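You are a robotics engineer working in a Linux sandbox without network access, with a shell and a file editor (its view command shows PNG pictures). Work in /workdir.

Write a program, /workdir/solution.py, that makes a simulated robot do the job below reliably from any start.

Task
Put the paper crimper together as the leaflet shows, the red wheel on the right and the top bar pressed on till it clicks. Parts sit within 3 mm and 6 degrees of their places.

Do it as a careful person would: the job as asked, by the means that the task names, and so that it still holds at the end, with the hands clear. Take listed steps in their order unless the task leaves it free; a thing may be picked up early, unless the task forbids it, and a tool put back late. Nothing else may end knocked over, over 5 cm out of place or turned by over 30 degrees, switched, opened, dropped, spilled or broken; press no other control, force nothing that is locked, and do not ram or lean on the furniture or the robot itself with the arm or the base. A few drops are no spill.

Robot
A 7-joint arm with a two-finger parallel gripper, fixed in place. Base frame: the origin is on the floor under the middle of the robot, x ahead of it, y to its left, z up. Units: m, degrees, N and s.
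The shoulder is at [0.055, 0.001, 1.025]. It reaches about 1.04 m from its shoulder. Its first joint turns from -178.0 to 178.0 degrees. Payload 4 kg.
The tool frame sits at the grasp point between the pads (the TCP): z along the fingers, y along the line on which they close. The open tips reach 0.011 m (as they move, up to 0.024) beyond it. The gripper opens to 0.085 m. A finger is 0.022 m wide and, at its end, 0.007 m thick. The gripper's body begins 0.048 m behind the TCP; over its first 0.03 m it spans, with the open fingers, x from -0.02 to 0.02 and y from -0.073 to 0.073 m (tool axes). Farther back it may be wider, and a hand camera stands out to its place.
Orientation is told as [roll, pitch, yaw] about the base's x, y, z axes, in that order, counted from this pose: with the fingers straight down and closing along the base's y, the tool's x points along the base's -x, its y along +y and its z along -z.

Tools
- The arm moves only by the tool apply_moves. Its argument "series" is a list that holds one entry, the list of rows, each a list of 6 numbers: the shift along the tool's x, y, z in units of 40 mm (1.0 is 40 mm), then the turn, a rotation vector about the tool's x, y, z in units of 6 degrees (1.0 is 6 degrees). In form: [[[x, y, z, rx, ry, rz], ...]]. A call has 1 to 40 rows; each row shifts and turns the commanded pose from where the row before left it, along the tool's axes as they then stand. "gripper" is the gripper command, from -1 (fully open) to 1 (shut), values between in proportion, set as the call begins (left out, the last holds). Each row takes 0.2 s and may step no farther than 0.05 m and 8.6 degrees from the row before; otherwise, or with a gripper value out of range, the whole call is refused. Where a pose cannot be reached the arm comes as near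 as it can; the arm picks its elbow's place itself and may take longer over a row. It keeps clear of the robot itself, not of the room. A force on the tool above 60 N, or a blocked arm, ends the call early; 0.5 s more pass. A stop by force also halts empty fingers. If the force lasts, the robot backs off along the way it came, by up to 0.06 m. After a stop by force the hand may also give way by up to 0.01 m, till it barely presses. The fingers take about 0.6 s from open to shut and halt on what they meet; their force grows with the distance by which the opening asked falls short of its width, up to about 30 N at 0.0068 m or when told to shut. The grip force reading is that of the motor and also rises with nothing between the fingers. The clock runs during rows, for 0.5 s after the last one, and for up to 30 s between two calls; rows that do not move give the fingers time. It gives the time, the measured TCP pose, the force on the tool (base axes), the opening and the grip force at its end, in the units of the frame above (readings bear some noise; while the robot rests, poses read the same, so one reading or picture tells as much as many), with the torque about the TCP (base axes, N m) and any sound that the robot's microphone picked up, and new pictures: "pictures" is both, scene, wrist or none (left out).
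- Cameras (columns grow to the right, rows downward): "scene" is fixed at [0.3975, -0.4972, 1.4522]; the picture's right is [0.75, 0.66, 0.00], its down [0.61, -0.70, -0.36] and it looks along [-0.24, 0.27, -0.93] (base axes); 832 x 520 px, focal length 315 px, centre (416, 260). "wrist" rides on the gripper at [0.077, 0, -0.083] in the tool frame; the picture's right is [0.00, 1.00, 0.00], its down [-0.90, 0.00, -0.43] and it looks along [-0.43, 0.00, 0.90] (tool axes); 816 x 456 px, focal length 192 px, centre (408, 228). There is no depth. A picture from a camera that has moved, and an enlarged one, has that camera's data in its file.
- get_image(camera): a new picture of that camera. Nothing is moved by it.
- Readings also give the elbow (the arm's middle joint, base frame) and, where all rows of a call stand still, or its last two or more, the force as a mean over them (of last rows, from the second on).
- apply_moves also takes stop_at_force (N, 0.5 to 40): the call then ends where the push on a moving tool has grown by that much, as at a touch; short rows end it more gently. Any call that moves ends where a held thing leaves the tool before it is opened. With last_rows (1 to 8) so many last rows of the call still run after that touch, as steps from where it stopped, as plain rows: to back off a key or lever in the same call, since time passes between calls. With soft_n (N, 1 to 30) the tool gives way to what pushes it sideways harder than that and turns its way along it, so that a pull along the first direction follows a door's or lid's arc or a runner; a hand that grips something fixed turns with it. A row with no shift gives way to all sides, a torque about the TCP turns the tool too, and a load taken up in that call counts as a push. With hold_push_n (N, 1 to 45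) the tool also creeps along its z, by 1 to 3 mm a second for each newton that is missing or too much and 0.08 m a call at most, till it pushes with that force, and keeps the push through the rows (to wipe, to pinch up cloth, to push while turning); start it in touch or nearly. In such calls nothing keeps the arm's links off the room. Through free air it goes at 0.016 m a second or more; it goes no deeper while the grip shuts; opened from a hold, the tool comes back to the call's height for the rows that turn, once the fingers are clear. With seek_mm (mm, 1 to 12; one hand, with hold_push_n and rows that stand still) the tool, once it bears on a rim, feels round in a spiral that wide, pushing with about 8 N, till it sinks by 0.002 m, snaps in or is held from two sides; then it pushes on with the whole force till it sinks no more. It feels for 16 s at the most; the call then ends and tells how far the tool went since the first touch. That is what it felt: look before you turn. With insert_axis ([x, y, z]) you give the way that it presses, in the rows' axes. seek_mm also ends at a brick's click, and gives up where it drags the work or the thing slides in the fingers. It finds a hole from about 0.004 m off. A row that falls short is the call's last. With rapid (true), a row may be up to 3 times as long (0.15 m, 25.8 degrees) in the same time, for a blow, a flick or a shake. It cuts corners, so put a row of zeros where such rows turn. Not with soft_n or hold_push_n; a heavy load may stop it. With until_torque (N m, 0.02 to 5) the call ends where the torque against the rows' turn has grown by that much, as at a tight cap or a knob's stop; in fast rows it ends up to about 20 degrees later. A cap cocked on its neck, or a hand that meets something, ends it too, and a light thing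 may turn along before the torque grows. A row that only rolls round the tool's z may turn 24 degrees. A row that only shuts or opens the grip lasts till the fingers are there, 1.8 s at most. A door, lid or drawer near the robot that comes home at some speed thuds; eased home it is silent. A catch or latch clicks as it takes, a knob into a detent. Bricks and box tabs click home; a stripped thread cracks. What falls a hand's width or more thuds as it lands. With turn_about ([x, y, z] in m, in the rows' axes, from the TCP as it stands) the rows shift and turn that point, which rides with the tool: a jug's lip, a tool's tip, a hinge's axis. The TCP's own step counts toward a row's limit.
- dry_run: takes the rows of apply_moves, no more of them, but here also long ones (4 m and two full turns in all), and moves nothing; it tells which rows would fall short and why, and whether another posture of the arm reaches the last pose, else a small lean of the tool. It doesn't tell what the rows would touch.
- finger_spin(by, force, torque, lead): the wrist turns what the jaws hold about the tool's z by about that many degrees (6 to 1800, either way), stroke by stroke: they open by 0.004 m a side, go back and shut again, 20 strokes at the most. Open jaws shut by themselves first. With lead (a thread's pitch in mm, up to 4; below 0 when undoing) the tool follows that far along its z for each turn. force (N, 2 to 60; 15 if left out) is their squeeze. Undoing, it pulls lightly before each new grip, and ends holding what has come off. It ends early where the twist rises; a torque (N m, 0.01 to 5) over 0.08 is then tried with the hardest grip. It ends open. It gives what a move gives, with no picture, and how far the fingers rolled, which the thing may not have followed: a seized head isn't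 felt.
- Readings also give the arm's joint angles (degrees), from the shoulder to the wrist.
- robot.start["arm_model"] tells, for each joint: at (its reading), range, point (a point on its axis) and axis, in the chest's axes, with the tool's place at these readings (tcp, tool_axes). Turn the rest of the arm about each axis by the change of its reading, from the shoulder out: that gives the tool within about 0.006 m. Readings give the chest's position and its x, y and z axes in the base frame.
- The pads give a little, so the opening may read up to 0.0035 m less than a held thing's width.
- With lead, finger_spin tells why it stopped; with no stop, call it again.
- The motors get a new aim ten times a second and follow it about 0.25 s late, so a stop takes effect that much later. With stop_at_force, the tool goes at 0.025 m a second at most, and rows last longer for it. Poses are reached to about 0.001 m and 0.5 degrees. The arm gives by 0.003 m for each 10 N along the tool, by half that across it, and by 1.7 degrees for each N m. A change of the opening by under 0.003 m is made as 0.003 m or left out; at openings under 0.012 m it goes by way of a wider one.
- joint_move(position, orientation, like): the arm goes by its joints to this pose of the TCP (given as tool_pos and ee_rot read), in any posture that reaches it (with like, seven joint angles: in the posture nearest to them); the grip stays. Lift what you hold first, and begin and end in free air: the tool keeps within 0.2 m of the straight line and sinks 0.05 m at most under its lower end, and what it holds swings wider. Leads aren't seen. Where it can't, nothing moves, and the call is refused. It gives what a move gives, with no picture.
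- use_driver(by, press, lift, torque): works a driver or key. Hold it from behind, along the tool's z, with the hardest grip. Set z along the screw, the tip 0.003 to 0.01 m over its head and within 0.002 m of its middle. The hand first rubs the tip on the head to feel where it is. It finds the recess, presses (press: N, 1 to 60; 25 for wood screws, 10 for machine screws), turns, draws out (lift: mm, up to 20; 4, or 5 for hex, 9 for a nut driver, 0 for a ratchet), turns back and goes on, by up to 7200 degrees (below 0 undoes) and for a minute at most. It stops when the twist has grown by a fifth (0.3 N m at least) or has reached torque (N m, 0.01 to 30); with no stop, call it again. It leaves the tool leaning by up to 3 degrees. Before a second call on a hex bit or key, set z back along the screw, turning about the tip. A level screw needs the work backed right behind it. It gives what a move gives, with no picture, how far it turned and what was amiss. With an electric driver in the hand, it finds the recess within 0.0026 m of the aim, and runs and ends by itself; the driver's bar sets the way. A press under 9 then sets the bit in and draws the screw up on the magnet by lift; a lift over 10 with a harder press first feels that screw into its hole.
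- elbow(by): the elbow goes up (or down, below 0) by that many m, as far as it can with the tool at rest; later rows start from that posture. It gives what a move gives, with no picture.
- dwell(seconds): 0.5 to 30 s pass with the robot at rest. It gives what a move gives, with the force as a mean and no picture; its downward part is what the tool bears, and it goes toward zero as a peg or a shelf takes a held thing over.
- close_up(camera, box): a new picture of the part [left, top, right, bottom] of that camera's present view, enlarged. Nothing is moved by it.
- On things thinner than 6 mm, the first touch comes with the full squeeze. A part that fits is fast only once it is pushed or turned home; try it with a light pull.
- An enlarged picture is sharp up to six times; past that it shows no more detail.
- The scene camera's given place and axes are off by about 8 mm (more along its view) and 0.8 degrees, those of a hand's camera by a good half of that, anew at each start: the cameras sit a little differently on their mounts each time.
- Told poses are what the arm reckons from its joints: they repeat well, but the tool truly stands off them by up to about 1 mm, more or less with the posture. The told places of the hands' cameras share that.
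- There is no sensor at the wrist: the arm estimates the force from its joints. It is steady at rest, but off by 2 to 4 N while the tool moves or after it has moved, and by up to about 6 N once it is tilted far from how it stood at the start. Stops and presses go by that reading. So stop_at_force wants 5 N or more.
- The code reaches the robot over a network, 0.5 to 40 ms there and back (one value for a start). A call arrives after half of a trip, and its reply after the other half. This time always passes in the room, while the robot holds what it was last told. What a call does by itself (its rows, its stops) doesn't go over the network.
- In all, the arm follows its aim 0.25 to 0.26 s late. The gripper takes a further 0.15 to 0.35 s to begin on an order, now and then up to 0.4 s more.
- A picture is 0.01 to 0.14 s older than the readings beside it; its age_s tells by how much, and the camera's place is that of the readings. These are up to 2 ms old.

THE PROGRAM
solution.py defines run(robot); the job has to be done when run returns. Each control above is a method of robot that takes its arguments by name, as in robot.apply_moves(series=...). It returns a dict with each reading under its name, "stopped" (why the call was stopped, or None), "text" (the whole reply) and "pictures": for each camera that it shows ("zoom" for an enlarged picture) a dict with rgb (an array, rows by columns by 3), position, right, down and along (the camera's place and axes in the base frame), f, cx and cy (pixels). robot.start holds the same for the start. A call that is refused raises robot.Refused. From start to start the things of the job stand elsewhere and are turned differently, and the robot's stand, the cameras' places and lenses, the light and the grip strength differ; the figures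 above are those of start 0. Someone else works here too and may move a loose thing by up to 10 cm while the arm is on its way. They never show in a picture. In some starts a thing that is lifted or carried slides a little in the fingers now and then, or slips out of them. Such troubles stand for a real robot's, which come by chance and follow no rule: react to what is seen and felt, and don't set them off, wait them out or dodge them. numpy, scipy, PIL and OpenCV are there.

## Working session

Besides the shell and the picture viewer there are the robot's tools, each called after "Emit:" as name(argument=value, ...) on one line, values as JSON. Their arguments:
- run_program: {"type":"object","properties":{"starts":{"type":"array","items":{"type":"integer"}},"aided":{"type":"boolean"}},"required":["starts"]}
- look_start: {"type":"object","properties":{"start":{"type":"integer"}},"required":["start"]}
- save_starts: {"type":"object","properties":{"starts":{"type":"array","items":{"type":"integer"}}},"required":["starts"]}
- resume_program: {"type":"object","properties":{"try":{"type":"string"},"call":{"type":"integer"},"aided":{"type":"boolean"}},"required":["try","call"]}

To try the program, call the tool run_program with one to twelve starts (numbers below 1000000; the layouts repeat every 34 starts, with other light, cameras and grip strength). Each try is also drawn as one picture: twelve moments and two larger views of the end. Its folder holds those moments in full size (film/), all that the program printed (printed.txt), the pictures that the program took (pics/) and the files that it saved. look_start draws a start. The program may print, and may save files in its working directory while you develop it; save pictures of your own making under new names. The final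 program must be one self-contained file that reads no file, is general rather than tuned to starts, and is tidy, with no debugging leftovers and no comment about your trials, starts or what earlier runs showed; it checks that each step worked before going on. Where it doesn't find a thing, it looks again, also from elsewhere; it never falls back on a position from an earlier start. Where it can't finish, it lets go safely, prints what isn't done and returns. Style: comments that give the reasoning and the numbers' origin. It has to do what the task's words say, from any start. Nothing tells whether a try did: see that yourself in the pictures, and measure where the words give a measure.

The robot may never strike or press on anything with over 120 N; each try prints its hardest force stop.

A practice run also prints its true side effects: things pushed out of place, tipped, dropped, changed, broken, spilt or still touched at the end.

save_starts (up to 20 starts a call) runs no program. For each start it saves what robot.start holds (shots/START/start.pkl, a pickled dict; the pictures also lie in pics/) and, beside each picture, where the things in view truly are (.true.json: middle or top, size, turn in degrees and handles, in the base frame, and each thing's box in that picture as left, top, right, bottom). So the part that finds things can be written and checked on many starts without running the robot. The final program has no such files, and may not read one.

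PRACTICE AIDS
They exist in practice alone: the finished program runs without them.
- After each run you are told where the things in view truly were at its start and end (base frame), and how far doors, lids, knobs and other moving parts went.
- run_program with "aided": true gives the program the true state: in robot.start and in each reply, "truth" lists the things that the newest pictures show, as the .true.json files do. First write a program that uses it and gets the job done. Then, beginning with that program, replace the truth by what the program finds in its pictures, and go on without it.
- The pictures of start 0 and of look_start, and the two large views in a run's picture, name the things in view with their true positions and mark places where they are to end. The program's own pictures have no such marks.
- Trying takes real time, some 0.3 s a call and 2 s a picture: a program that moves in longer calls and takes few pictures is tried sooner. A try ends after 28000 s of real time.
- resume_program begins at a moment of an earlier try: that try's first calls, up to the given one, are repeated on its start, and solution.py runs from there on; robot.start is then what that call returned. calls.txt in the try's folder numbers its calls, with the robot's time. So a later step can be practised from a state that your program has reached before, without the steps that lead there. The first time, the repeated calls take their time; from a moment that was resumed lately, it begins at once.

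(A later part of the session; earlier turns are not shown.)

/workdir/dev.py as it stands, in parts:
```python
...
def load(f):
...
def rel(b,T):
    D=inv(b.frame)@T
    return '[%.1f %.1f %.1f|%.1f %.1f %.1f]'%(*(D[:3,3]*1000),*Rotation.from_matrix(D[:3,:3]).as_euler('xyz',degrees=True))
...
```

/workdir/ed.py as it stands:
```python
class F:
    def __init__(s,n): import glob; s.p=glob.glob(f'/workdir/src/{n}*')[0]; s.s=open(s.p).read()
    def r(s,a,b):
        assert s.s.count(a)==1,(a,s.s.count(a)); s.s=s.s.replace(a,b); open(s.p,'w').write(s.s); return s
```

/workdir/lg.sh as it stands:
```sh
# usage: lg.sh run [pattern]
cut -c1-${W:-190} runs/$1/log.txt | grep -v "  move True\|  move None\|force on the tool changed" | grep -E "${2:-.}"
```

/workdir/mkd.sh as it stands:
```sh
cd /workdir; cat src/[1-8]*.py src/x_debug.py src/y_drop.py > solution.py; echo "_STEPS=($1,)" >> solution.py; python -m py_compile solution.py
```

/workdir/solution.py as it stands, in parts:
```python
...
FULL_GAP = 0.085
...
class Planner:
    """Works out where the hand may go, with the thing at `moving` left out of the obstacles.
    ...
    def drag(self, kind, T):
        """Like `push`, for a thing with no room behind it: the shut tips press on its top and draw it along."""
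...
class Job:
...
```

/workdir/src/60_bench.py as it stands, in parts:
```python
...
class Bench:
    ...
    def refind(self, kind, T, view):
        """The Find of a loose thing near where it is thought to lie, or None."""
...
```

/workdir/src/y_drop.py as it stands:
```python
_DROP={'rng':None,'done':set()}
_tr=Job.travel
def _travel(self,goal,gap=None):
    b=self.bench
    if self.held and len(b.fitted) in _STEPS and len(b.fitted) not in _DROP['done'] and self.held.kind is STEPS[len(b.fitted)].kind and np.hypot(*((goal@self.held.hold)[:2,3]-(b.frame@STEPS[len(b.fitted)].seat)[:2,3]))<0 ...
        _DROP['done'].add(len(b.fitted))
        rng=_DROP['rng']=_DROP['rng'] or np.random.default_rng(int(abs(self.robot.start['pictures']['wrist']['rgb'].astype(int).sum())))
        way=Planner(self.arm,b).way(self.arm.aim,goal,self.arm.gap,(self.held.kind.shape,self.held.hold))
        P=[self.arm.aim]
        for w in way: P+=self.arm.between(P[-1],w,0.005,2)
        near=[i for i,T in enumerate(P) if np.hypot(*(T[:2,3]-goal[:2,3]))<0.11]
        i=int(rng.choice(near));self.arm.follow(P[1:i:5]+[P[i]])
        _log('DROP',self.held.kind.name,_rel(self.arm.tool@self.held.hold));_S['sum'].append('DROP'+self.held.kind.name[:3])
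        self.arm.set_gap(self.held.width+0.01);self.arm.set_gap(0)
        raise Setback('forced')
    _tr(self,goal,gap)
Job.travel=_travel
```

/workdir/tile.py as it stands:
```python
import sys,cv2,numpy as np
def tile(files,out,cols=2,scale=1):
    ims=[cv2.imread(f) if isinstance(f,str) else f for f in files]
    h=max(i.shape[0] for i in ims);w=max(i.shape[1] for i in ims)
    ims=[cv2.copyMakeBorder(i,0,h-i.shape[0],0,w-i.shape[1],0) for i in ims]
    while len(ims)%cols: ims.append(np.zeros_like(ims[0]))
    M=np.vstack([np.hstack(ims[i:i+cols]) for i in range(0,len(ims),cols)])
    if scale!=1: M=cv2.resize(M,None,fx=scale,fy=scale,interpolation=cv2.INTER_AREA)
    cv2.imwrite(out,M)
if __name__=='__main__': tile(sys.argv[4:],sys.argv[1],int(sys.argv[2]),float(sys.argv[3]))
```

View /workdir/v/a.jpg

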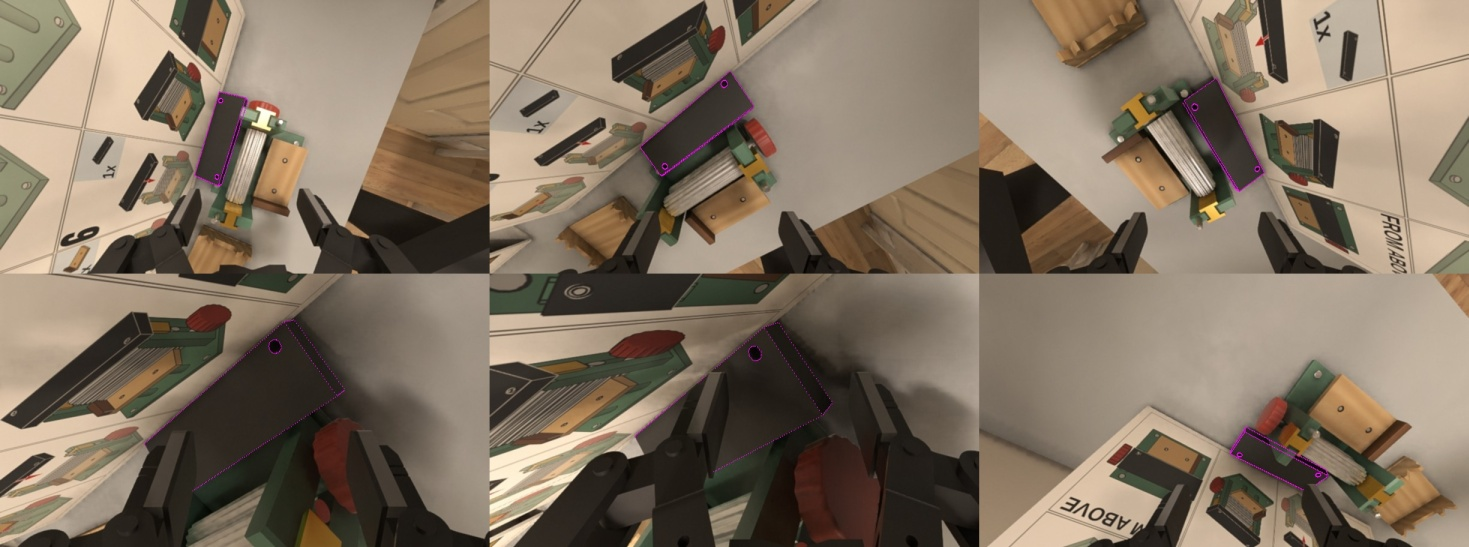

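```bash
cd /workdir && grep -n "" runs/024_start5/log.txt | awk -F'[][s]' '{t=$2+0; if ((t>=724 && t<=770)||(t>=814&&t<=882)||(t>=1079&&t<=1150)||(t>=1367&&t<=1385)) print}' | cut -c1-180 | grep -v "IDENT\|ASIDE" | head -70; grep -l "left the tool" runs/*start5/log.txt
```

```text
237:[724s c398]   move None [-81.8 -132.6 136.3|0.0 -0.1 4.5] gap 84.8 F [0.1, 1.4, -0.4] j [ 38  45   0  71   0  64 101]   
240:[724s c439] TAKE bearing block [-99.9 -119.9 10.0|74.2 90.0 0.0] cost 9 pitch 0 w 0.02 gap 0.036
241:[758s c439]   move True [-96.0 -133.9 92.4|0.2 -0.1 -74.1] gap 36.0 F [0.0, 0.4, -1.5] j [ 49  48  18  75 -15  59  32]   
242:[758s c440] refind bearing block e0.86 c0.95 s1.00 [-100.1 -120.0 10.1|-29.7 90.0 -103.6] d70
243:[760s c440]   move True [-96.5 -133.8 61.8|0.2 0.0 -74.1] gap 36.0 F [0.2, 2.3, -1.8] j [ 49  51  17  76 -16  55  32]   
244:[762s c440]   move True [-95.9 -133.8 32.1|0.2 -0.1 -74.1] gap 36.0 F [0.2, 0.8, 2.1] j [ 49  53  17  77 -17  52  33]   
245:[762s c440] refind bearing block e0.90 c0.98 s1.00 [-100.1 -119.9 10.0|-17.1 90.0 -91.0] d71
246:[763s c440]   move None [-95.9 -133.6 32.4|0.2 0.0 -74.1] gap 19.6 F [0.0, 0.9, 2.2] j [ 49  53  17  77 -17  52  33]   
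247:[765s c440]   move True [-95.3 -133.8 92.8|-0.2 -0.1 -74.1] gap 19.6 F [0.8, 0.7, -1.2] j [ 49  48  18  74 -15  60  32]   
248:[768s c440]   move False [-88.9 -133.2 92.1|-0.2 -0.1 176.6] gap 0.0 F [0.5, -0.2, -1.2] j [ 60  53  44  75 -37  66 -62] stopped in row 16: the held thing left the tool; the co
249:[768s c440] SETBACK stopped on the way
250:[769s c440]   move None [-89.0 -133.2 92.0|-0.2 -0.1 176.6] gap 0.0 F [1.1, -0.6, -0.6] j [ 60  53  43  75 -37  66 -62]   
260:[814s c457]   move True [-79.9 -135.1 135.6|0.0 0.0 -30.8] gap 85.2 F [-0.7, 0.6, -1.3] j [ 24  48 -28  71  22  66  51]   
263:[814s c496] TAKE bearing block [-74.6 -127.8 11.0|166.7 90.0 0.0] cost 55 pitch -45 w 0.02 gap 0.036
264:[848s c497]   move True [-104.3 -134.7 87.4|0.2 -45.2 13.3] gap 36.4 F [0.9, 0.3, -1.1] j [ 56  54 -12  84  62  67  46]   
265:[848s c497] refind bearing block e1.00 c0.95 s1.00 [-74.1 -127.3 10.2|166.6 90.0 0.0] d77
266:[850s c497]   move True [-103.5 -134.5 55.9|0.2 -45.1 13.2] gap 36.4 F [2.2, 1.4, -1.0] j [ 56  58 -12  84  64  66  43]   
267:[852s c497]   move True [-103.2 -134.2 26.5|0.2 -45.1 13.3] gap 36.4 F [2.6, 1.0, 0.2] j [ 56  61 -11  84  66  64  40]   
268:[852s c497] refind bearing block e1.00 c0.83 s1.00 [-74.6 -126.9 10.1|130.5 90.0 -35.5] d78
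269:[854s c497]   move None [-103.3 -134.2 26.6|0.2 -45.1 13.2] gap 20.0 F [2.6, 0.8, 0.5] j [ 56  61 -11  84  66  64  40]   
270:[855s c497]   move True [-103.3 -134.8 86.7|0.2 -45.1 13.2] gap 20.0 F [1.8, 1.4, -1.6] j [ 56  54 -13  84  63  68  46]   
271:[859s c497]   move True [-58.7 -140.0 62.7|0.1 45.0 -0.0] gap 20.0 F [-0.6, 1.5, -0.8] j [ -2  77 -55  56  11  77 106]   
272:[859s c497] hold e0.96 c0.83 s0.96 [-75.1 -139.2 33.2|-0.2 -0.2 -179.9] nom e0.96 max e0.96 slid [ 0.7 -0.7  0.6] [-0.1 -0.2  0.2] d79
273:[860s c497]   move True [-58.0 -141.2 49.7|0.0 45.0 -0.0] gap 20.0 F [-0.7, 1.8, 0.8] j [ -2  78 -54  56  12  76 106]   
274:[860s c497] hold e0.96 c0.89 s0.96 [-76.0 -140.5 19.6|-0.2 -3.2 -179.8] nom e0.96 max e0.96 slid [ 1.5  0.  -0.6] [-0.1 -3.   0. ] d80
275:[862s c497]   move True [-58.7 -141.3 51.2|-0.3 41.9 -0.3] gap 20.0 F [-1.3, 0.4, -0.5] j [ -1  76 -53  58  13  75 104]   
276:[862s c497] hold e0.91 c0.86 s0.96 [-74.4 -140.6 17.2|0.0 0.9 -179.9] nom e0.91 max e0.91 slid [-0.5 -0.  -2.9] [-0.1  1.   0. ] d81
277:[863s c497]   move True [-58.6 -140.1 54.3|-0.2 42.6 -0.2] gap 20.0 F [-1.5, 1.6, -0.2] j [ -1  76 -54  57  12  75 105]   
278:[863s c498] hold e0.93 c0.90 s0.96 [-75.3 -139.6 20.4|-0.1 -0.8 -179.9] nom e0.93 max e0.93 slid [ 0.6  0.2 -0.1] [-0.  -1.  -0.1] d82
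279:[864s c498]   move True [-58.6 -140.6 51.8|-0.4 41.9 -0.3] gap 20.0 F [-1.4, 0.5, 0.2] j [ -1  76 -53  57  13  75 104]   
280:[866s c498]   move False [-58.3 -140.6 34.3|-0.3 42.3 -0.2] gap 20.0 F [-0.6, 2.2, 1.4] j [ -1  78 -53  57  13  74 106] stopped in row 8: the force on the tool changed by as mu
281:[866s c498] PUT [-75.0 -140.0 0.0|0.0 0.0 180.0] short 0.3
282:[867s c498]   move None [-58.3 -140.6 34.2|-0.3 42.3 -0.2] gap 28.0 F [-0.3, 2.0, 1.0] j [ -1  78 -53  57  13  74 106]   
283:[869s c498]   move True [-58.3 -140.6 94.0|-0.3 42.2 -0.1] gap 28.0 F [-1.0, 1.2, -0.6] j [ -1  73 -54  57  11  78 103]   
284:[869s c498] TAKE bearing block [-75.0 -140.0 0.0|0.0 0.0 180.0] cost 26 pitch 10 w 0.0187 gap 0.035
285:[874s c498]   move True [-74.9 -143.6 96.9|-0.1 10.2 -89.9] gap 35.2 F [-0.5, 0.1, 0.5] j [ 30  42 -11  89   9  40   1]   
286:[874s c498] refind bearing block e0.96 c0.84 s1.00 [-72.8 -140.3 0.7|-0.0 -0.0 -179.7] d83
287:[876s c498]   move True [-73.3 -143.6 66.6|0.2 9.8 -89.8] gap 35.2 F [0.7, 0.1, 0.3] j [ 30  45 -10  90  10  37   1]   
288:[877s c498]   move True [-72.9 -143.9 36.7|0.2 9.8 -89.8] gap 35.2 F [-0.9, 1.1, 0.4] j [ 31  48 -10  90  10  33   0]   
289:[877s c498] refind bearing block e0.97 c0.93 s1.00 [-73.1 -139.9 0.9|-0.0 -0.0 -179.8] d84
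290:[879s c498]   move None [-72.8 -143.8 37.0|0.2 9.8 -89.8] gap 18.8 F [-0.8, 1.0, 0.5] j [ 31  47 -10  90  10  33   0]   
291:[881s c498]   move False [-72.8 -144.1 97.7|0.2 9.8 -89.9] gap 0.0 F [-0.6, 0.7, -0.5] j [ 30  42 -11  88   9  41   1] stopped in row 6: the held thing left the tool; the comma
292:[881s c498] SETBACK the part was not lifted
293:[881s c498]   move None [-72.7 -144.0 97.7|0.2 9.8 -89.8] gap 0.0 F [-0.6, 0.8, -0.5] j [ 30  42 -11  88   9  41   1]   
349:[1079s c591]   move None [-76.1 -170.9 135.9|-0.1 -0.2 3.5] gap 85.2 F [-0.1, 1.0, -1.2] j [ 29  42 -14  80  11  60  93]   
352:[1079s c634] TAKE bearing block [-74.3 -163.2 10.6|90.0 0.0 -39.3] cost 1 pitch 0 w 0.0187 gap 0.035
353:[1115s c634]   move True [-82.9 -174.6 92.6|-0.0 -0.2 -129.2] gap 34.4 F [0.0, 0.4, -1.5] j [ 48  44  18  84 -16  54 -20]   
354:[1115s c635] refind bearing block e0.87 c0.95 s1.00 [-74.0 -163.0 10.8|90.0 0.0 -39.2] d102
355:[1117s c635]   move True [-83.4 -175.2 62.5|-0.0 -0.3 -129.2] gap 34.4 F [-0.1, 2.0, 0.0] j [ 48  46  17  86 -16  50 -19]   
356:[1119s c635]   move True [-82.9 -174.2 33.7|0.1 0.2 -129.1] gap 34.4 F [1.0, 0.7, 0.7] j [ 48  49  16  87 -17  46 -19]   
357:[1119s c635] refind bearing block e0.84 c0.96 s1.00 [-74.2 -163.0 10.7|90.0 0.0 -39.3] d103
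358:[1120s c635]   move None [-83.0 -174.3 32.7|0.1 0.2 -129.1] gap 18.8 F [0.5, 0.8, -0.2] j [ 48  49  16  87 -17  46 -19]   
359:[1122s c635]   move True [-82.7 -174.0 93.9|0.1 0.3 -129.1] gap 18.8 F [0.7, 0.7, -1.3] j [ 49  44  19  84 -16  54 -20]   
360:[1126s c635]   move True [-88.1 -132.4 64.3|-0.2 0.1 150.1] gap 18.8 F [0.4, 2.6, 0.0] j [ 58  54  38  76 -34  61 -90]   
361:[1126s c640] hold e0.72 c0.94 s0.96 [-75.7 -139.5 41.1|89.1 0.1 -119.5] nom e0.72 max e0.72 slid [ 0.1 -0.9  0.1] [-1.   0.4  0.1] d104
362:[1132s c640]   move True [-87.8 -132.8 52.6|0.1 0.8 149.7] gap 18.8 F [-1.0, 0.4, -0.7] j [ 58  56  38  76 -34  60 -91]   
363:[1132s c645] hold e0.72 c0.93 s0.95 [-75.5 -140.1 29.5|89.6 -0.1 -119.8] nom e0.72 max e0.72 slid [-0.  -0.1  0.3] [-0.2  0.1 -0.1] d105
364:[1138s c645]   move True [-87.8 -132.7 50.1|0.1 0.8 149.7] gap 18.8 F [-0.4, 1.2, -0.6] j [ 58  56  38  76 -34  60 -91]   
365:[1140s c645]   move False [-87.7 -132.8 33.7|-0.0 0.8 149.6] gap 18.8 F [-0.6, 0.4, 0.3] j [ 58  57  37  76 -35  58 -90] stopped in row 8: the force on the tool changed by as m
366:[1140s c645] PUT [-75.0 -140.0 10.0|90.0 0.0 -120.0] short 0.6
367:[1141s c645]   move None [-87.8 -132.9 33.7|-0.0 0.9 149.6] gap 26.8 F [-0.5, 0.6, -0.2] j [ 58  57  37  76 -35  58 -90]   
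368:[1143s c646]   move True [-87.9 -132.2 94.0|-0.0 0.9 149.6] gap 26.8 F [1.1, -0.2, -0.9] j [ 58  52  38  74 -32  65 -92]   
370:[1143s c646] TAKE bearing block [-75.0 -140.0 10.0|90.0 0.0 -120.0] cost 48 pitch -45 w 0.0187 gap 0.035
487:[1367s c716]   move True [201.9 -99.0 84.3|-0.0 0.2 179.7] gap 52.0 F [-0.5, 2.1, -0.9] j [ 16  69   3  29  -2  82 -60]   
489:[1367s c718] TAKE top bar [200.0 -100.0 12.0|180.0 0.0 0.0] cost 59 pitch -45 w 0.044 gap 0.06
490:[1375s c718]   move True [187.2 -100.1 84.0|-0.1 -44.8 -0.0] gap 60.0 F [1.7, -0.6, -1.2] j [33 61 -2 65 56 59 68]   
491:[1375s c718] refind top bar e0.97 c0.98 s1.00 [202.8 -98.2 12.4|180.0 -0.0 -0.3] d138
492:[1377s c718]   move True [190.1 -98.3 54.9|0.0 -44.8 -0.0] gap 60.0 F [2.3, 0.9, -0.4] j [33 64 -1 65 57 57 66]   
493:[1379s c718]   move True [189.7 -98.7 24.7|0.0 -44.8 -0.0] gap 60.0 F [2.2, 0.7, -0.8] j [34 67  0 64 58 55 64]   
494:[1379s c718] refind top bar e0.72 c0.86 s1.00 [202.6 -97.8 12.9|180.0 -0.0 0.0] d139
runs/023_start5/log.txt
runs/024_start5/log.txt
```

```bash
cd /workdir && W=200 sh lg.sh 024_start9 "IDENT|ASIDE|ROUGH|PUSH|DRAG|SETBACK|DROP|move False|TAKE bear" | sed -n 3,44p
```

```text
[141s c38] DROP bearing block [-87.9 -63.3 108.2|0.0 -0.1 176.4]
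[143s c38] SETBACK forced
[170s c53] IDENT bearing block [-87.8 -64.7 30.0|-0.0 0.0 45.1] e0.92 c0.81 s1.00 [-40.0 -118.0 -0.8|0.0 0.0 156.4] ['d21', 'd22', 'd23']
[185s c90] IDENT bearing block [-88.3 -69.4 30.0|-0.0 0.0 45.1] e0.84 c0.57 s1.00 [-87.8 -64.8 -0.7|0.0 0.0 176.3] ['d24', 'd25', 'd26']
[185s c90] TAKE bearing block [-40.0 -118.0 -0.8|0.0 0.0 156.4] cost 25 pitch 0 w 0.0187 gap 0.035
[237s c92] TAKE bearing block [-87.8 -64.8 -0.7|0.0 0.0 176.3] cost 48 pitch 10 w 0.0187 gap 0.035
[248s c92] DROP bearing block [-42.6 -40.0 108.1|0.1 0.1 177.3]
[251s c92] SETBACK forced
[277s c135] IDENT bearing block [-43.4 -50.2 30.0|-0.0 0.0 45.1] e0.83 c0.72 s0.99 [-43.2 -40.3 7.5|-0.1 -0.2 177.8] ['d36', 'd37', 'd38']
[277s c136] ASIDE bearing block [-43.2 -40.3 7.5|-0.1 -0.2 177.8]
[277s c159] ROUGH (76, '[-43.8 -47.9 48.5|18.0 10.0 -44.9]', np.float64(0.0269), '[-52.6 -147.1 41.0|162.0 -10.0 120.0]')
[277s c163] PUSH None
[277s c163] TAKE bearing block [-43.2 -40.3 7.5|-0.1 -0.2 177.8] cost 76 pitch 10 w 0.02688209937822746 gap 0.043
[316s c164] SETBACK the part was not lifted
[353s c212] IDENT bearing block [-36.0 -19.7 30.0|-0.0 0.0 45.1] e0.92 c0.88 s0.89 [-27.9 -15.0 10.0|34.9 -0.2 -28.7] ['d43', 'd44', 'd45']
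[353s c213] ASIDE bearing block [-27.9 -15.0 10.0|34.9 -0.2 -28.7]
[353s c235] ROUGH (76, '[-30.2 -36.8 48.0|-0.0 10.0 -74.9]', np.float64(0.0244), '[-96.6 -143.4 40.4|180.0 -10.0 30.0]')
[353s c238] PUSH None
[353s c238] TAKE bearing block [-27.9 -15.0 10.0|34.9 -0.2 -28.7] cost 76 pitch 10 w 0.024431527186781182 gap 0.04
[395s c239] SETBACK the part was not lifted
[448s c292] IDENT bearing block [-39.7 -20.1 30.0|-0.0 0.0 45.1] e0.89 c0.88 s0.84 [-31.2 -16.1 10.7|35.1 -0.0 -39.2] ['d50', 'd51', 'd52']
[448s c293] ASIDE bearing block [-31.2 -16.1 10.7|35.1 -0.0 -39.2]
[448s c315] ROUGH (84, '[-32.2 -38.5 38.2|-0.0 20.0 -74.9]', np.float64(0.034), '[-41.6 -155.2 29.9|180.0 -20.0 60.0]')
[448s c318] PUSH None
[448s c318] TAKE bearing block [-31.2 -16.1 10.7|35.1 -0.0 -39.2] cost 84 pitch 20 w 0.033968364099114495 gap 0.05
[546s c342] IDENT bearing block [-32.7 -143.4 30.0|-0.0 0.0 45.1] e0.84 c0.64 s1.00 [-32.9 -143.6 -0.4|0.0 0.0 97.9] ['d57', 'd58', 'd59']
[546s c342] TAKE bearing block [-32.9 -143.6 -0.4|0.0 0.0 97.9] cost 29 pitch 10 w 0.0187 gap 0.035
[560s c343] SETBACK the part is gone
[602s c399] IDENT bearing block [-99.6 -73.5 30.0|-0.0 0.0 45.1] e0.89 c0.60 s1.00 [-99.8 -73.7 -0.7|0.0 0.0 97.3] ['d63', 'd64', 'd65']
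[602s c400] TAKE bearing block [-99.8 -73.7 -0.7|0.0 0.0 97.3] cost 29 pitch 10 w 0.0187 gap 0.035
[646s c400]   move False [-98.5 -71.2 164.0|0.3 9.4 -169.7] gap 0.0 F [-1.9, 0.0, -0.6] j [ 58  52  21  54  -8  75 -78] stopped in row 4: the held thing left the tool; the commande  
[646s c400] SETBACK stopped on the way
[715s c466] IDENT bearing block [-101.4 -72.6 30.0|-0.0 0.0 45.1] e0.84 c0.52 s1.00 [-101.4 -73.1 -0.4|0.0 0.0 97.0] ['d70', 'd71', 'd72']
[715s c467] TAKE bearing block [-101.4 -73.1 -0.4|0.0 0.0 97.0] cost 29 pitch 10 w 0.0187 gap 0.035
[787s c469] DROP feed plate [-0.2 -47.8 120.4|-0.1 0.1 0.4]
[789s c469] SETBACK forced
[814s c523] IDENT feed plate [1.8 -105.4 30.0|-0.0 0.0 45.1] e0.81 c0.96 s1.00 [3.6 -103.9 4.1|10.9 0.7 -9.9] ['d82', 'd83', 'd84']
[881s c525] DROP top bar [73.4 -41.5 121.0|0.9 -0.6 33.7]
[883s c525] SETBACK forced
[906s c534] IDENT top bar [223.3 -190.0 30.0|-0.0 0.0 45.1] e0.89 c0.96 s1.00 [219.6 -192.6 11.3|-180.0 -0.0 -143.0] ['d94', 'd95', 'd96']
[906s c534] ASIDE top bar [219.6 -192.6 11.3|-180.0 -0.0 -143.0]
[939s c540] ASIDE top bar [225.0 -100.0 12.0|180.0 0.0 0.0]
```

```bash
cd /workdir && python - <<'EOF'
from ed import F
f=F('70')
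f.r('''                # The pads are 22 mm wide. They should cover 4 mm of the thing at least, and more than a corner.
                y, z = (value[(np.abs(x) < 0.011) & (z < 0)] for value in (y, z))
                if len(z) and z.min() < -0.004 and 0.9 * thinnest < np.ptp(y) < FULL_GAP - 0.016:
''','''                # The pads are 22 mm wide. They should cover 4 mm of the thing, and not a wedge that would shoot out.
                beside = y[(np.abs(x) < 0.02) & (z < 0)]
                y, z = (value[(np.abs(x) < 0.011) & (z < 0)] for value in (y, z))
                if (len(z) and z.min() < -0.004
                        and max(0.9 * thinnest, np.ptp(beside) - 0.008) < np.ptp(y) < FULL_GAP - 0.016):
''')
f.r('''        ways, lengths = [], np.arange(0, 0.061, 0.004)
''','''        ways, lengths = [], np.arange(0, 0.042 + np.ptp(kind.shape.corners[:, 0]), 0.004)
''')
EOF
sh mkd.sh 2,3; cat >> solution.py <<'EOF'
_fi=Planner.fishing
def _fish(s,k,T):
    if _S['sum'].count('drag')<_S['sum'].count('DROPbea')*2 and s.drag(k,T): return None
    return _fi(s,k,T)
Planner.fishing=_fish
STEPS=STEPS[:4]
Job.astray=lambda s:[]
EOF
```

```text
(no output)
```

Emit:
run_program(starts=[2,5,9,3], aided=true)

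```text
start 2: the program ran to its end; ended at 544 s after 180 calls; force stops 0; side effects: none; picture: runs/025_start2/film.png
truly, at the start (base frame, m): red-wheeled roller middle [0.333, 0.468, 0.767], turned 98.0 degrees; plain fluted roller middle [0.377, 0.516, 0.767], turned 80.0 degrees; bearing block middle [0.464, 0.187, 0.752], turned -25.0 degrees; bearing block middle [0.402, 0.226, 0.752], turned 1.0 degrees; feed plate middle [0.575, 0.132, 0.75], turned 12.0 degrees; top bar middle [0.649, 0.226, 0.746], turned -39.0 degrees; spindle middle [0.107, 0.568, 0.764], turned -45.0 degrees; roller rest middle [0.352, 0.496, 0.754], turned -52.0 degrees; spindle rest middle [0.111, 0.564, 0.752], turned -45.0 degrees; crimper leaflet middle [0.596, 0.468, 0.88], turned -45.0 degrees; dispenser stand middle [0.108, 0.716, 0.772], turned -45.0 degrees; red end knob middle [-0.006, 0.673, 0.749], turned 45.0 degrees
truly, at the end (base frame, m): red-wheeled roller middle [0.496, 0.354, 0.774], turned 45.0 degrees; plain fluted roller middle [0.489, 0.362, 0.798], turned 45.0 degrees; bearing block middle [0.529, 0.322, 0.815], turned -45.0 degrees; bearing block middle [0.45, 0.401, 0.815], turned -45.0 degrees; feed plate middle [0.575, 0.132, 0.75], turned 12.0 degrees; top bar middle [0.649, 0.226, 0.746], turned -39.0 degrees; crimper leaflet middle [0.596, 0.468, 0.88], turned -45.0 degrees; roller rest middle [0.352, 0.496, 0.754], turned -52.0 degrees
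The crimper is put together, and the top bar has clicked.
DROPbea x2; forced x2; id(beari 1.0) x6; me down round the part; id(beari None); aside(beari); drag; rough []

start 5: the program ran to its end; ended at 881 s after 288 calls; force stops 0; side effects: none; picture: runs/025_start5/film.png
truly, at the start (base frame, m): red-wheeled roller middle [0.44, 0.463, 0.767], turned 97.0 degrees; plain fluted roller middle [0.484, 0.51, 0.767], turned 79.0 degrees; bearing block middle [0.581, 0.458, 0.752], turned -10.0 degrees; bearing block middle [0.706, 0.231, 0.752], turned -78.0 degrees; feed plate middle [0.629, 0.262, 0.75], turned -43.0 degrees; top bar middle [0.769, 0.154, 0.746], turned -55.0 degrees; door middle [0.475, -0.475, 0.999], turned to 0.0 degrees (shut 0.0, open 100.0)
truly, at the end (base frame, m): red-wheeled roller middle [0.674, 0.39, 0.774], turned 45.0 degrees; plain fluted roller middle [0.666, 0.397, 0.798], turned 45.0 degrees; bearing block middle [0.626, 0.437, 0.815], turned 135.0 degrees; bearing block middle [0.706, 0.358, 0.815], turned -45.0 degrees; feed plate middle [0.63, 0.26, 0.75], turned -43.0 degrees; top bar middle [0.769, 0.154, 0.746], turned -55.0 degrees; crimper leaflet middle [0.765, 0.493, 0.88], turned -47.0 degrees; roller rest middle [0.46, 0.491, 0.754], turned -52.0 degrees
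truly, parts that move: door turns from 0 (shut) to 100 (open) degrees: 0 at the start, 0 to 0 on the way, 0 at the end
The crimper is put together, and the top bar has clicked.
DROPbea x2; forced x2; id(beari 1.0) x3; id(beari 0.0) x2; aside(beari) x7; drag x2; push; he part was not lifted x2; id(beari -1.0) x3; me down round the part x2 ['thud']

start 9: the program ran to its end; ended at 572 s after 223 calls; force stops 0; side effects: none; picture: runs/025_start9/film.png
truly, at the start (base frame, m): red-wheeled roller middle [0.425, 0.497, 0.767], turned 132.0 degrees; plain fluted roller middle [0.434, 0.561, 0.767], turned 114.0 degrees; bearing block middle [0.519, 0.378, 0.752], turned -69.0 degrees; bearing block middle [0.519, 0.448, 0.752], turned 131.0 degrees; feed plate middle [0.731, 0.198, 0.75], turned -6.0 degrees; top bar middle [0.637, 0.309, 0.746], turned 43.0 degrees; spindle middle [0.248, 0.639, 0.764], turned -45.0 degrees
truly, at the end (base frame, m): red-wheeled roller middle [0.638, 0.426, 0.774], turned 45.0 degrees; plain fluted roller middle [0.631, 0.433, 0.798], turned 45.0 degrees; bearing block middle [0.671, 0.393, 0.815], turned 135.0 degrees; bearing block middle [0.591, 0.473, 0.815], turned 135.0 degrees; feed plate middle [0.731, 0.198, 0.75], turned -6.0 degrees; top bar middle [0.637, 0.309, 0.746], turned 43.0 degrees; crimper leaflet middle [0.738, 0.523, 0.88], turned -48.0 degrees; roller rest middle [0.425, 0.531, 0.754], turned -17.0 degrees
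The crimper is put together, and the top bar has clicked.
DROPbea x2; forced x2; id(beari 1.0) x6; he part was not lifted x2; id(beari 0.0); me down round the part; id(beari -0.0); aside(beari) ['thud', 'thud']

start 3: the program ran to its end; ended at 660 s after 255 calls; force stops 0; side effects: none; picture: runs/025_start3/film.png
truly, at the start (base frame, m): red-wheeled roller middle [0.316, 0.335, 0.767], turned 136.0 degrees; plain fluted roller middle [0.322, 0.4, 0.767], turned 118.0 degrees; bearing block middle [0.453, 0.474, 0.752], turned -31.0 degrees; bearing block middle [0.646, 0.396, 0.752], turned -103.0 degrees; feed plate middle [0.63, 0.307, 0.75], turned -26.0 degrees; top bar middle [0.816, 0.395, 0.746], turned -164.0 degrees; roller rest middle [0.314, 0.369, 0.754], turned -14.0 degrees; spindle middle [0.124, 0.327, 0.764], turned 0.0 degrees; spindle rest middle [0.13, 0.327, 0.752], turned 0.0 degrees; crimper leaflet middle [0.523, 0.6, 0.88], turned 0.0 degrees
truly, at the end (base frame, m): red-wheeled roller middle [0.551, 0.453, 0.774], turned 90.0 degrees; plain fluted roller middle [0.54, 0.452, 0.798], turned 90.0 degrees; bearing block middle [0.484, 0.452, 0.815], turned -180.0 degrees; bearing block middle [0.596, 0.452, 0.815], turned 0.0 degrees; feed plate middle [0.632, 0.306, 0.75], turned -23.0 degrees; top bar middle [0.816, 0.395, 0.746], turned -164.0 degrees; crimper leaflet middle [0.523, 0.6, 0.88], turned 0.0 degrees; roller rest middle [0.314, 0.37, 0.754], turned -14.0 degrees
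The crimper is put together, and the top bar has clicked.
DROPbea x2; forced x2; id(beari 1.0); id(beari -1.0); aside(beari) x8; slid(beari); id(beari 0.0) x2; drag x4; push x2; id(beari -0.0) ['thud']
```

```bash
cd /workdir && for s in 5 3; do W=150 sh lg.sh 025_start$s "IDENT|ASIDE|ROUGH|PUSH|DRAG|SETBACK|DROP" | sed 's/\[.d[0-9].*//' | head -30; echo; done; for s in 2 9 5; do grep -B4 "me down round" runs/025_start$s/log.txt | cut -c1-170; done
```

```text
[132s c39] DROP bearing block [5.9 -20.0 108.6|0.2 -0.1 170.4]
[135s c39] SETBACK forced
[160s c52] IDENT bearing block [-102.9 -17.0 30.0|0.0 0.0 44.7] e0.87 c0.73 s1.00 [-102.8 -17.2 0.3|-0.0 -0.0 -145.4] 
[185s c81] IDENT bearing block [5.8 -23.6 30.0|0.0 0.0 44.7] e0.65 c0.83 s1.00 [-10.5 -17.3 17.5|-0.7 -87.4 125.4] 
[185s c81] ASIDE bearing block [-102.8 -17.2 0.3|-0.0 -0.0 -145.4]
[260s c84] ASIDE bearing block [-10.5 -17.3 17.5|-0.7 -87.4 125.4]
[260s c89] DRAG (32, '[-0.4 -36.8 49.4|-15.0 0.0 180.0]', '[-0.6 -84.8 49.4|-15.0 0.0 180.0]')
[260s c89] PUSH None
[260s c94] DRAG (32, '[-0.4 -36.8 49.4|-15.0 0.0 180.0]', '[-0.6 -84.8 49.4|-15.0 0.0 180.0]')
[314s c137] IDENT bearing block [-7.9 -74.1 30.0|0.0 0.0 44.7] e0.64 c0.66 s1.00 [-9.9 -59.2 17.7|-22.9 -89.4 146.0] 
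[314s c137] ASIDE bearing block [-9.9 -59.2 17.7|-22.9 -89.4 146.0]
[359s c138] SETBACK the part was not lifted
[390s c183] IDENT bearing block [14.1 -107.5 30.0|0.0 0.0 44.7] e0.63 c0.68 s0.92 [13.7 -105.2 25.5|-180.0 -0.0 91.2] 
[390s c184] ASIDE bearing block [13.7 -105.2 25.5|-180.0 -0.0 91.2]
[432s c185] SETBACK the fingers did not come down round the part
[468s c227] IDENT bearing block [14.6 -107.4 30.0|0.0 0.0 44.7] e0.65 c0.60 s0.94 [13.7 -105.3 -3.9|-0.1 -0.1 91.4] 
[515s c228] SETBACK the part was not lifted
[561s c276] IDENT bearing block [-12.9 -107.3 30.0|0.0 0.0 44.7] e0.65 c0.61 s1.00 [-13.2 -107.8 24.6|-180.0 -0.0 75.8] 
[561s c277] ASIDE bearing block [-13.2 -107.8 24.6|-180.0 -0.0 75.8]
[608s c278] SETBACK the fingers did not come down round the part
[653s c330] IDENT bearing block [-13.0 -107.4 30.0|0.0 0.0 44.7] e0.68 c0.64 s1.00 [-13.2 -107.7 25.2|-180.0 -0.0 75.6] 
[653s c330] ASIDE bearing block [-13.2 -107.7 25.2|-180.0 -0.0 75.6]
[711s c333] ASIDE bearing block [-25.0 -140.0 10.0|90.0 0.0 -90.0]
[756s c335] DROP bearing block [25.4 -33.5 127.4|-2.0 0.6 -22.3]
[758s c335] SETBACK forced
[826s c387] IDENT bearing block [24.7 -36.2 30.0|0.0 0.0 44.7] e0.69 c0.91 s0.75 [32.1 -28.3 11.6|-0.5 -0.1 -23.1] 

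[127s c39] DROP bearing block [-6.6 -13.3 128.8|-0.1 0.1 148.3]
[130s c39] SETBACK forced
[162s c76] IDENT bearing block [-86.4 21.9 30.0|0.0 0.0 -0.0] e0.74 c0.71 s1.00 [-86.7 22.1 0.7|0.0 -0.0 149.4] 
[205s c105] IDENT bearing block [27.5 -141.6 30.0|0.0 0.0 -0.0] e0.59 c0.65 s0.97 [27.0 -142.2 25.3|-180.0 -0.0 110.9] 
[205s c106] ASIDE bearing block [-86.7 22.1 0.7|0.0 -0.0 149.4]
[284s c109] ASIDE bearing block [27.0 -142.2 25.3|-180.0 -0.0 110.9]
[308s c111] ASIDE bearing block [-25.0 -140.0 24.9|-180.0 0.0 -90.0]
[347s c121] ASIDE bearing block [-100.0 -140.0 9.4|-60.0 -90.0 0.0]
[390s c123] DROP bearing block [19.1 -33.2 108.4|0.1 -0.1 0.1]
[392s c123] SETBACK forced
[420s c167] IDENT bearing block [19.0 -33.3 30.0|0.0 0.0 -0.0] e0.74 c0.94 s1.00 [-22.3 -30.1 17.2|-12.3 -88.1 -163.4] 
[420s c167] ASIDE bearing block [-22.3 -30.1 17.2|-12.3 -88.1 -163.4]
[420s c173] DRAG (31, '[-6.5 -31.9 48.7|-15.0 0.0 180.0]', '[9.0 -89.9 48.7|-15.0 0.0 180.0]')
[420s c173] PUSH None
[420s c179] DRAG (31, '[-6.5 -31.9 48.7|-15.0 0.0 180.0]', '[9.0 -89.9 48.7|-15.0 0.0 180.0]')
[491s c222] IDENT bearing block [-8.0 -43.6 30.0|0.0 0.0 -0.0] e0.68 c0.91 s0.91 [-13.5 -43.2 18.5|-131.1 88.0 -133.6] 
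[491s c222] ASIDE bearing block [-13.5 -43.2 18.5|-131.1 88.0 -133.6]
[491s c224] DRAG (-29, '[1.9 -45.4 48.2|0.0 0.0 180.0]', '[1.9 -81.4 48.2|0.0 0.0 180.0]')
[491s c225] PUSH None
[491s c225] DRAG (-29, '[1.9 -45.4 48.2|0.0 0.0 180.0]', '[1.9 -81.4 48.2|0.0 0.0 180.0]')
[561s c264] IDENT bearing block [-1.4 -75.6 30.0|0.0 0.0 -0.0] e0.70 c0.89 s1.00 [-13.4 -74.5 18.1|68.6 -89.7 108.4] 
[561s c264] ASIDE bearing block [-13.4 -74.5 18.1|68.6 -89.7 108.4]
[612s c266] ASIDE bearing block [-100.0 -120.0 9.4|90.0 -90.0 0.0]

[221s c80]   move True [105.1 -141.9 68.3|-0.1 0.1 -70.4] gap 35.2 F [0.8, -2.1, 0.5] j [ 10  39 -22 105  21  41  21]   
[224s c80]   move True [105.2 -141.5 37.4|-0.1 0.1 -70.4] gap 35.2 F [0.5, -0.6, 0.8] j [ 11  42 -20 106  23  36  20]   
[224s c81] refind bearing block None d24
[225s c81]   move True [105.1 -141.8 97.6|0.0 0.2 -70.8] gap 35.2 F [-0.3, 0.8, -1.6] j [  9  36 -24 103  19  45  22]   
[225s c81] SETBACK the fingers did not come down round the part
[329s c156]   move True [-88.5 -70.3 69.5|-0.2 0.1 -100.2] gap 34.8 F [-2.0, 0.3, 0.5] j [46 57  4 58 -4 65 -7]   
[331s c156]   move True [-88.3 -70.7 40.1|-0.2 0.1 -100.3] gap 34.4 F [-2.6, 0.2, 0.2] j [46 59  4 59 -4 61 -7]   
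[331s c156] refind bearing block None d34
[332s c156]   move True [-88.7 -70.6 100.5|-0.2 0.1 -100.3] gap 34.8 F [-1.0, 1.4, -0.2] j [46 55  4 56 -4 68 -7]   
[332s c156] SETBACK the fingers did not come down round the part
[428s c185]   move True [-9.9 -105.8 59.4|0.3 44.9 -178.5] gap 34.4 F [2.7, 0.5, 0.1] j [  65   63   26   71   26   56 -111]   
[430s c185]   move True [-10.0 -105.9 29.4|0.3 44.9 -178.5] gap 34.4 F [1.9, -0.2, -1.1] j [  65   66   26   70   26   54 -113]   
[430s c185] refind bearing block None d46
[432s c185]   move True [-10.0 -106.5 90.1|-0.2 45.2 -178.8] gap 34.4 F [1.9, 0.1, -0.9] j [  65   60   25   71   28   58 -111]   
[432s c185] SETBACK the fingers did not come down round the part
--
[604s c278]   move True [-30.8 -103.3 55.4|-0.2 54.9 165.5] gap 34.4 F [2.5, 0.0, -1.9] j [  59   76    9   44   40   88 -126]   
[606s c278]   move True [-30.9 -103.3 25.6|-0.2 54.9 165.5] gap 34.4 F [3.0, 0.8, -1.0] j [  59   79    9   43   40   87 -127]   
[606s c278] refind bearing block None d60
[608s c278]   move True [-31.0 -103.5 86.2|-0.2 54.9 165.5] gap 34.4 F [2.3, 1.3, -1.5] j [  59   73   10   45   40   89 -124]   
[608s c278] SETBACK the fingers did not come down round the part
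```

```bash
cd /workdir && python tile.py v/a.jpg 3 0.6 runs/025_start2/d24_refind.jpg runs/025_start9/d34_refind.jpg runs/025_start5/d46_refind.jpg runs/025_start5/d60_refind.jpg runs/025_start5/d43_ident.jpg runs/025_start5/d48_ident.jpg; cat > t27.py <<'EOF'
from dev import *
import dev
for f in sys.argv[1:]:
    d=load(f);b=d['bench'];v=d['v'][0];T=d['T'];kind=d['kind']
    for k in b.loose: b.loose[k]=[T if np.allclose(U,T) else U for U in b.loose[k]]
    old=dev.plausible;dev.plausible=lambda f:True
    r=b.refind(kind,T,v);dev.plausible=old
    print(f,np.round(r[1:4],2),rel(b,r.pose),rel(b,T),b.white)
EOF
python t27.py runs/025_start2/k24_refind.pkl runs/025_start9/k34_refind.pkl runs/025_start5/k46_refind.pkl runs/025_start5/k60_refind.pkl
```

```text
runs/025_start2/k24_refind.pkl [0.13 0.   1.  ] [103.9 -141.6 0.8|-0.0 0.0 -162.2] [105.1 -141.6 0.9|-0.0 0.0 -160.6] [1.089 1.005 0.904]
runs/025_start9/k34_refind.pkl [0.27 0.   0.95] [-76.1 -59.1 0.8|0.0 -0.0 173.0] [-87.4 -64.4 0.9|0.0 -0.0 169.6] [1.081 1.008 0.909]
runs/025_start5/k46_refind.pkl [0.63 0.47 1.  ] [13.1 -105.5 26.4|-180.0 -0.0 91.5] [13.2 -105.2 26.5|-180.0 -0.0 91.5] [1.09  1.006 0.902]
runs/025_start5/k60_refind.pkl [0.65 0.45 1.  ] [-13.4 -107.8 26.4|-180.0 0.0 75.7] [-12.9 -107.8 26.1|-180.0 -0.0 75.7] [1.09  1.006 0.902][ WARN:0@0.020] global loadsave.cpp:275 findDecoder imread_('runs/025_start5/d48_ident.jpg'): can't open/read file: check file path/integrity
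Traceback (most recent call last):
  File "/workdir/tile.py", line 10, in <module>
    if __name__=='__main__': tile(sys.argv[4:],sys.argv[1],int(sys.argv[2]),float(sys.argv[3]))
                             ~~~~^^^^^^^^^^^^^^^^^^^^^^^^^^^^^^^^^^^^^^^^^^^^^^^^^^^^^^^^^^^^^^
  File "/workdir/tile.py", line 4, in tile
    h=max(i.shape[0] for i in ims);w=max(i.shape[1] for i in ims)
  File "/workdir/tile.py", line 4, in <genexpr>
    h=max(i.shape[0] for i in ims);w=max(i.shape[1] for i in ims)
          ^^^^^^^
AttributeError: 'NoneType' object has no attribute 'shape'
```

View /workdir/v/a.jpg

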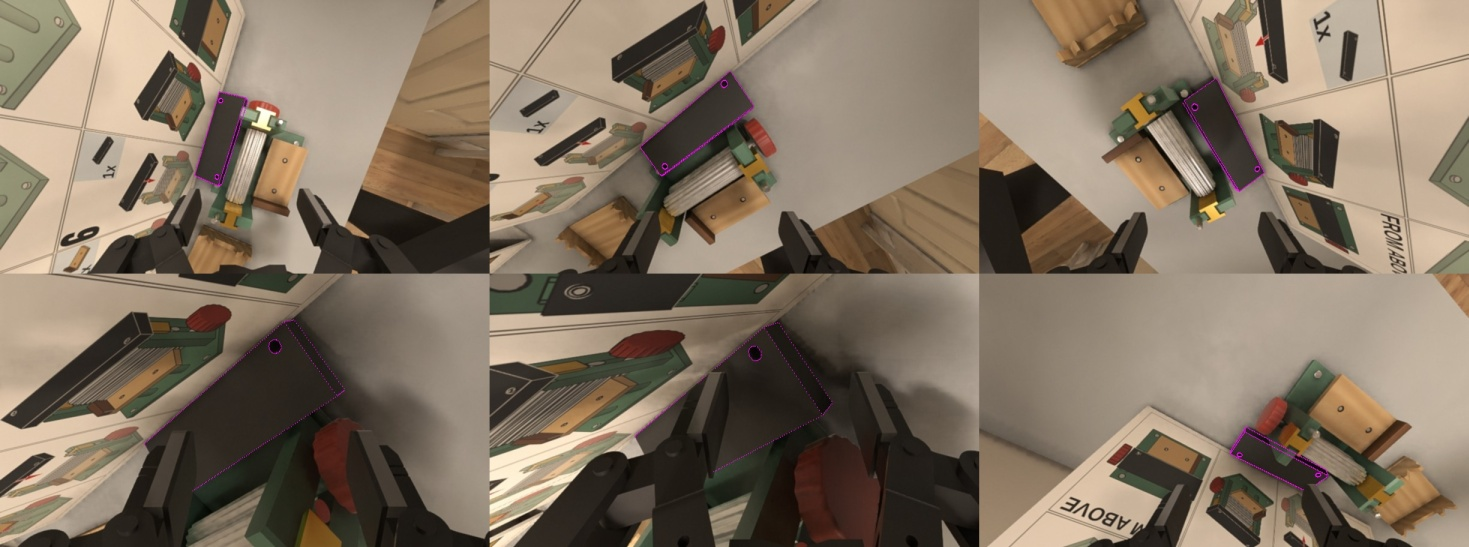

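```bash
cd /workdir && python tile.py v/b.jpg 3 0.55 runs/025_start2/d24_refind.jpg runs/025_start9/d34_refind.jpg runs/025_start5/d46_refind.jpg runs/025_start5/d60_refind.jpg runs/025_start5/d43_ident.jpg runs/025_start5/d44_ident.jpg
```

```text
(no output)
```

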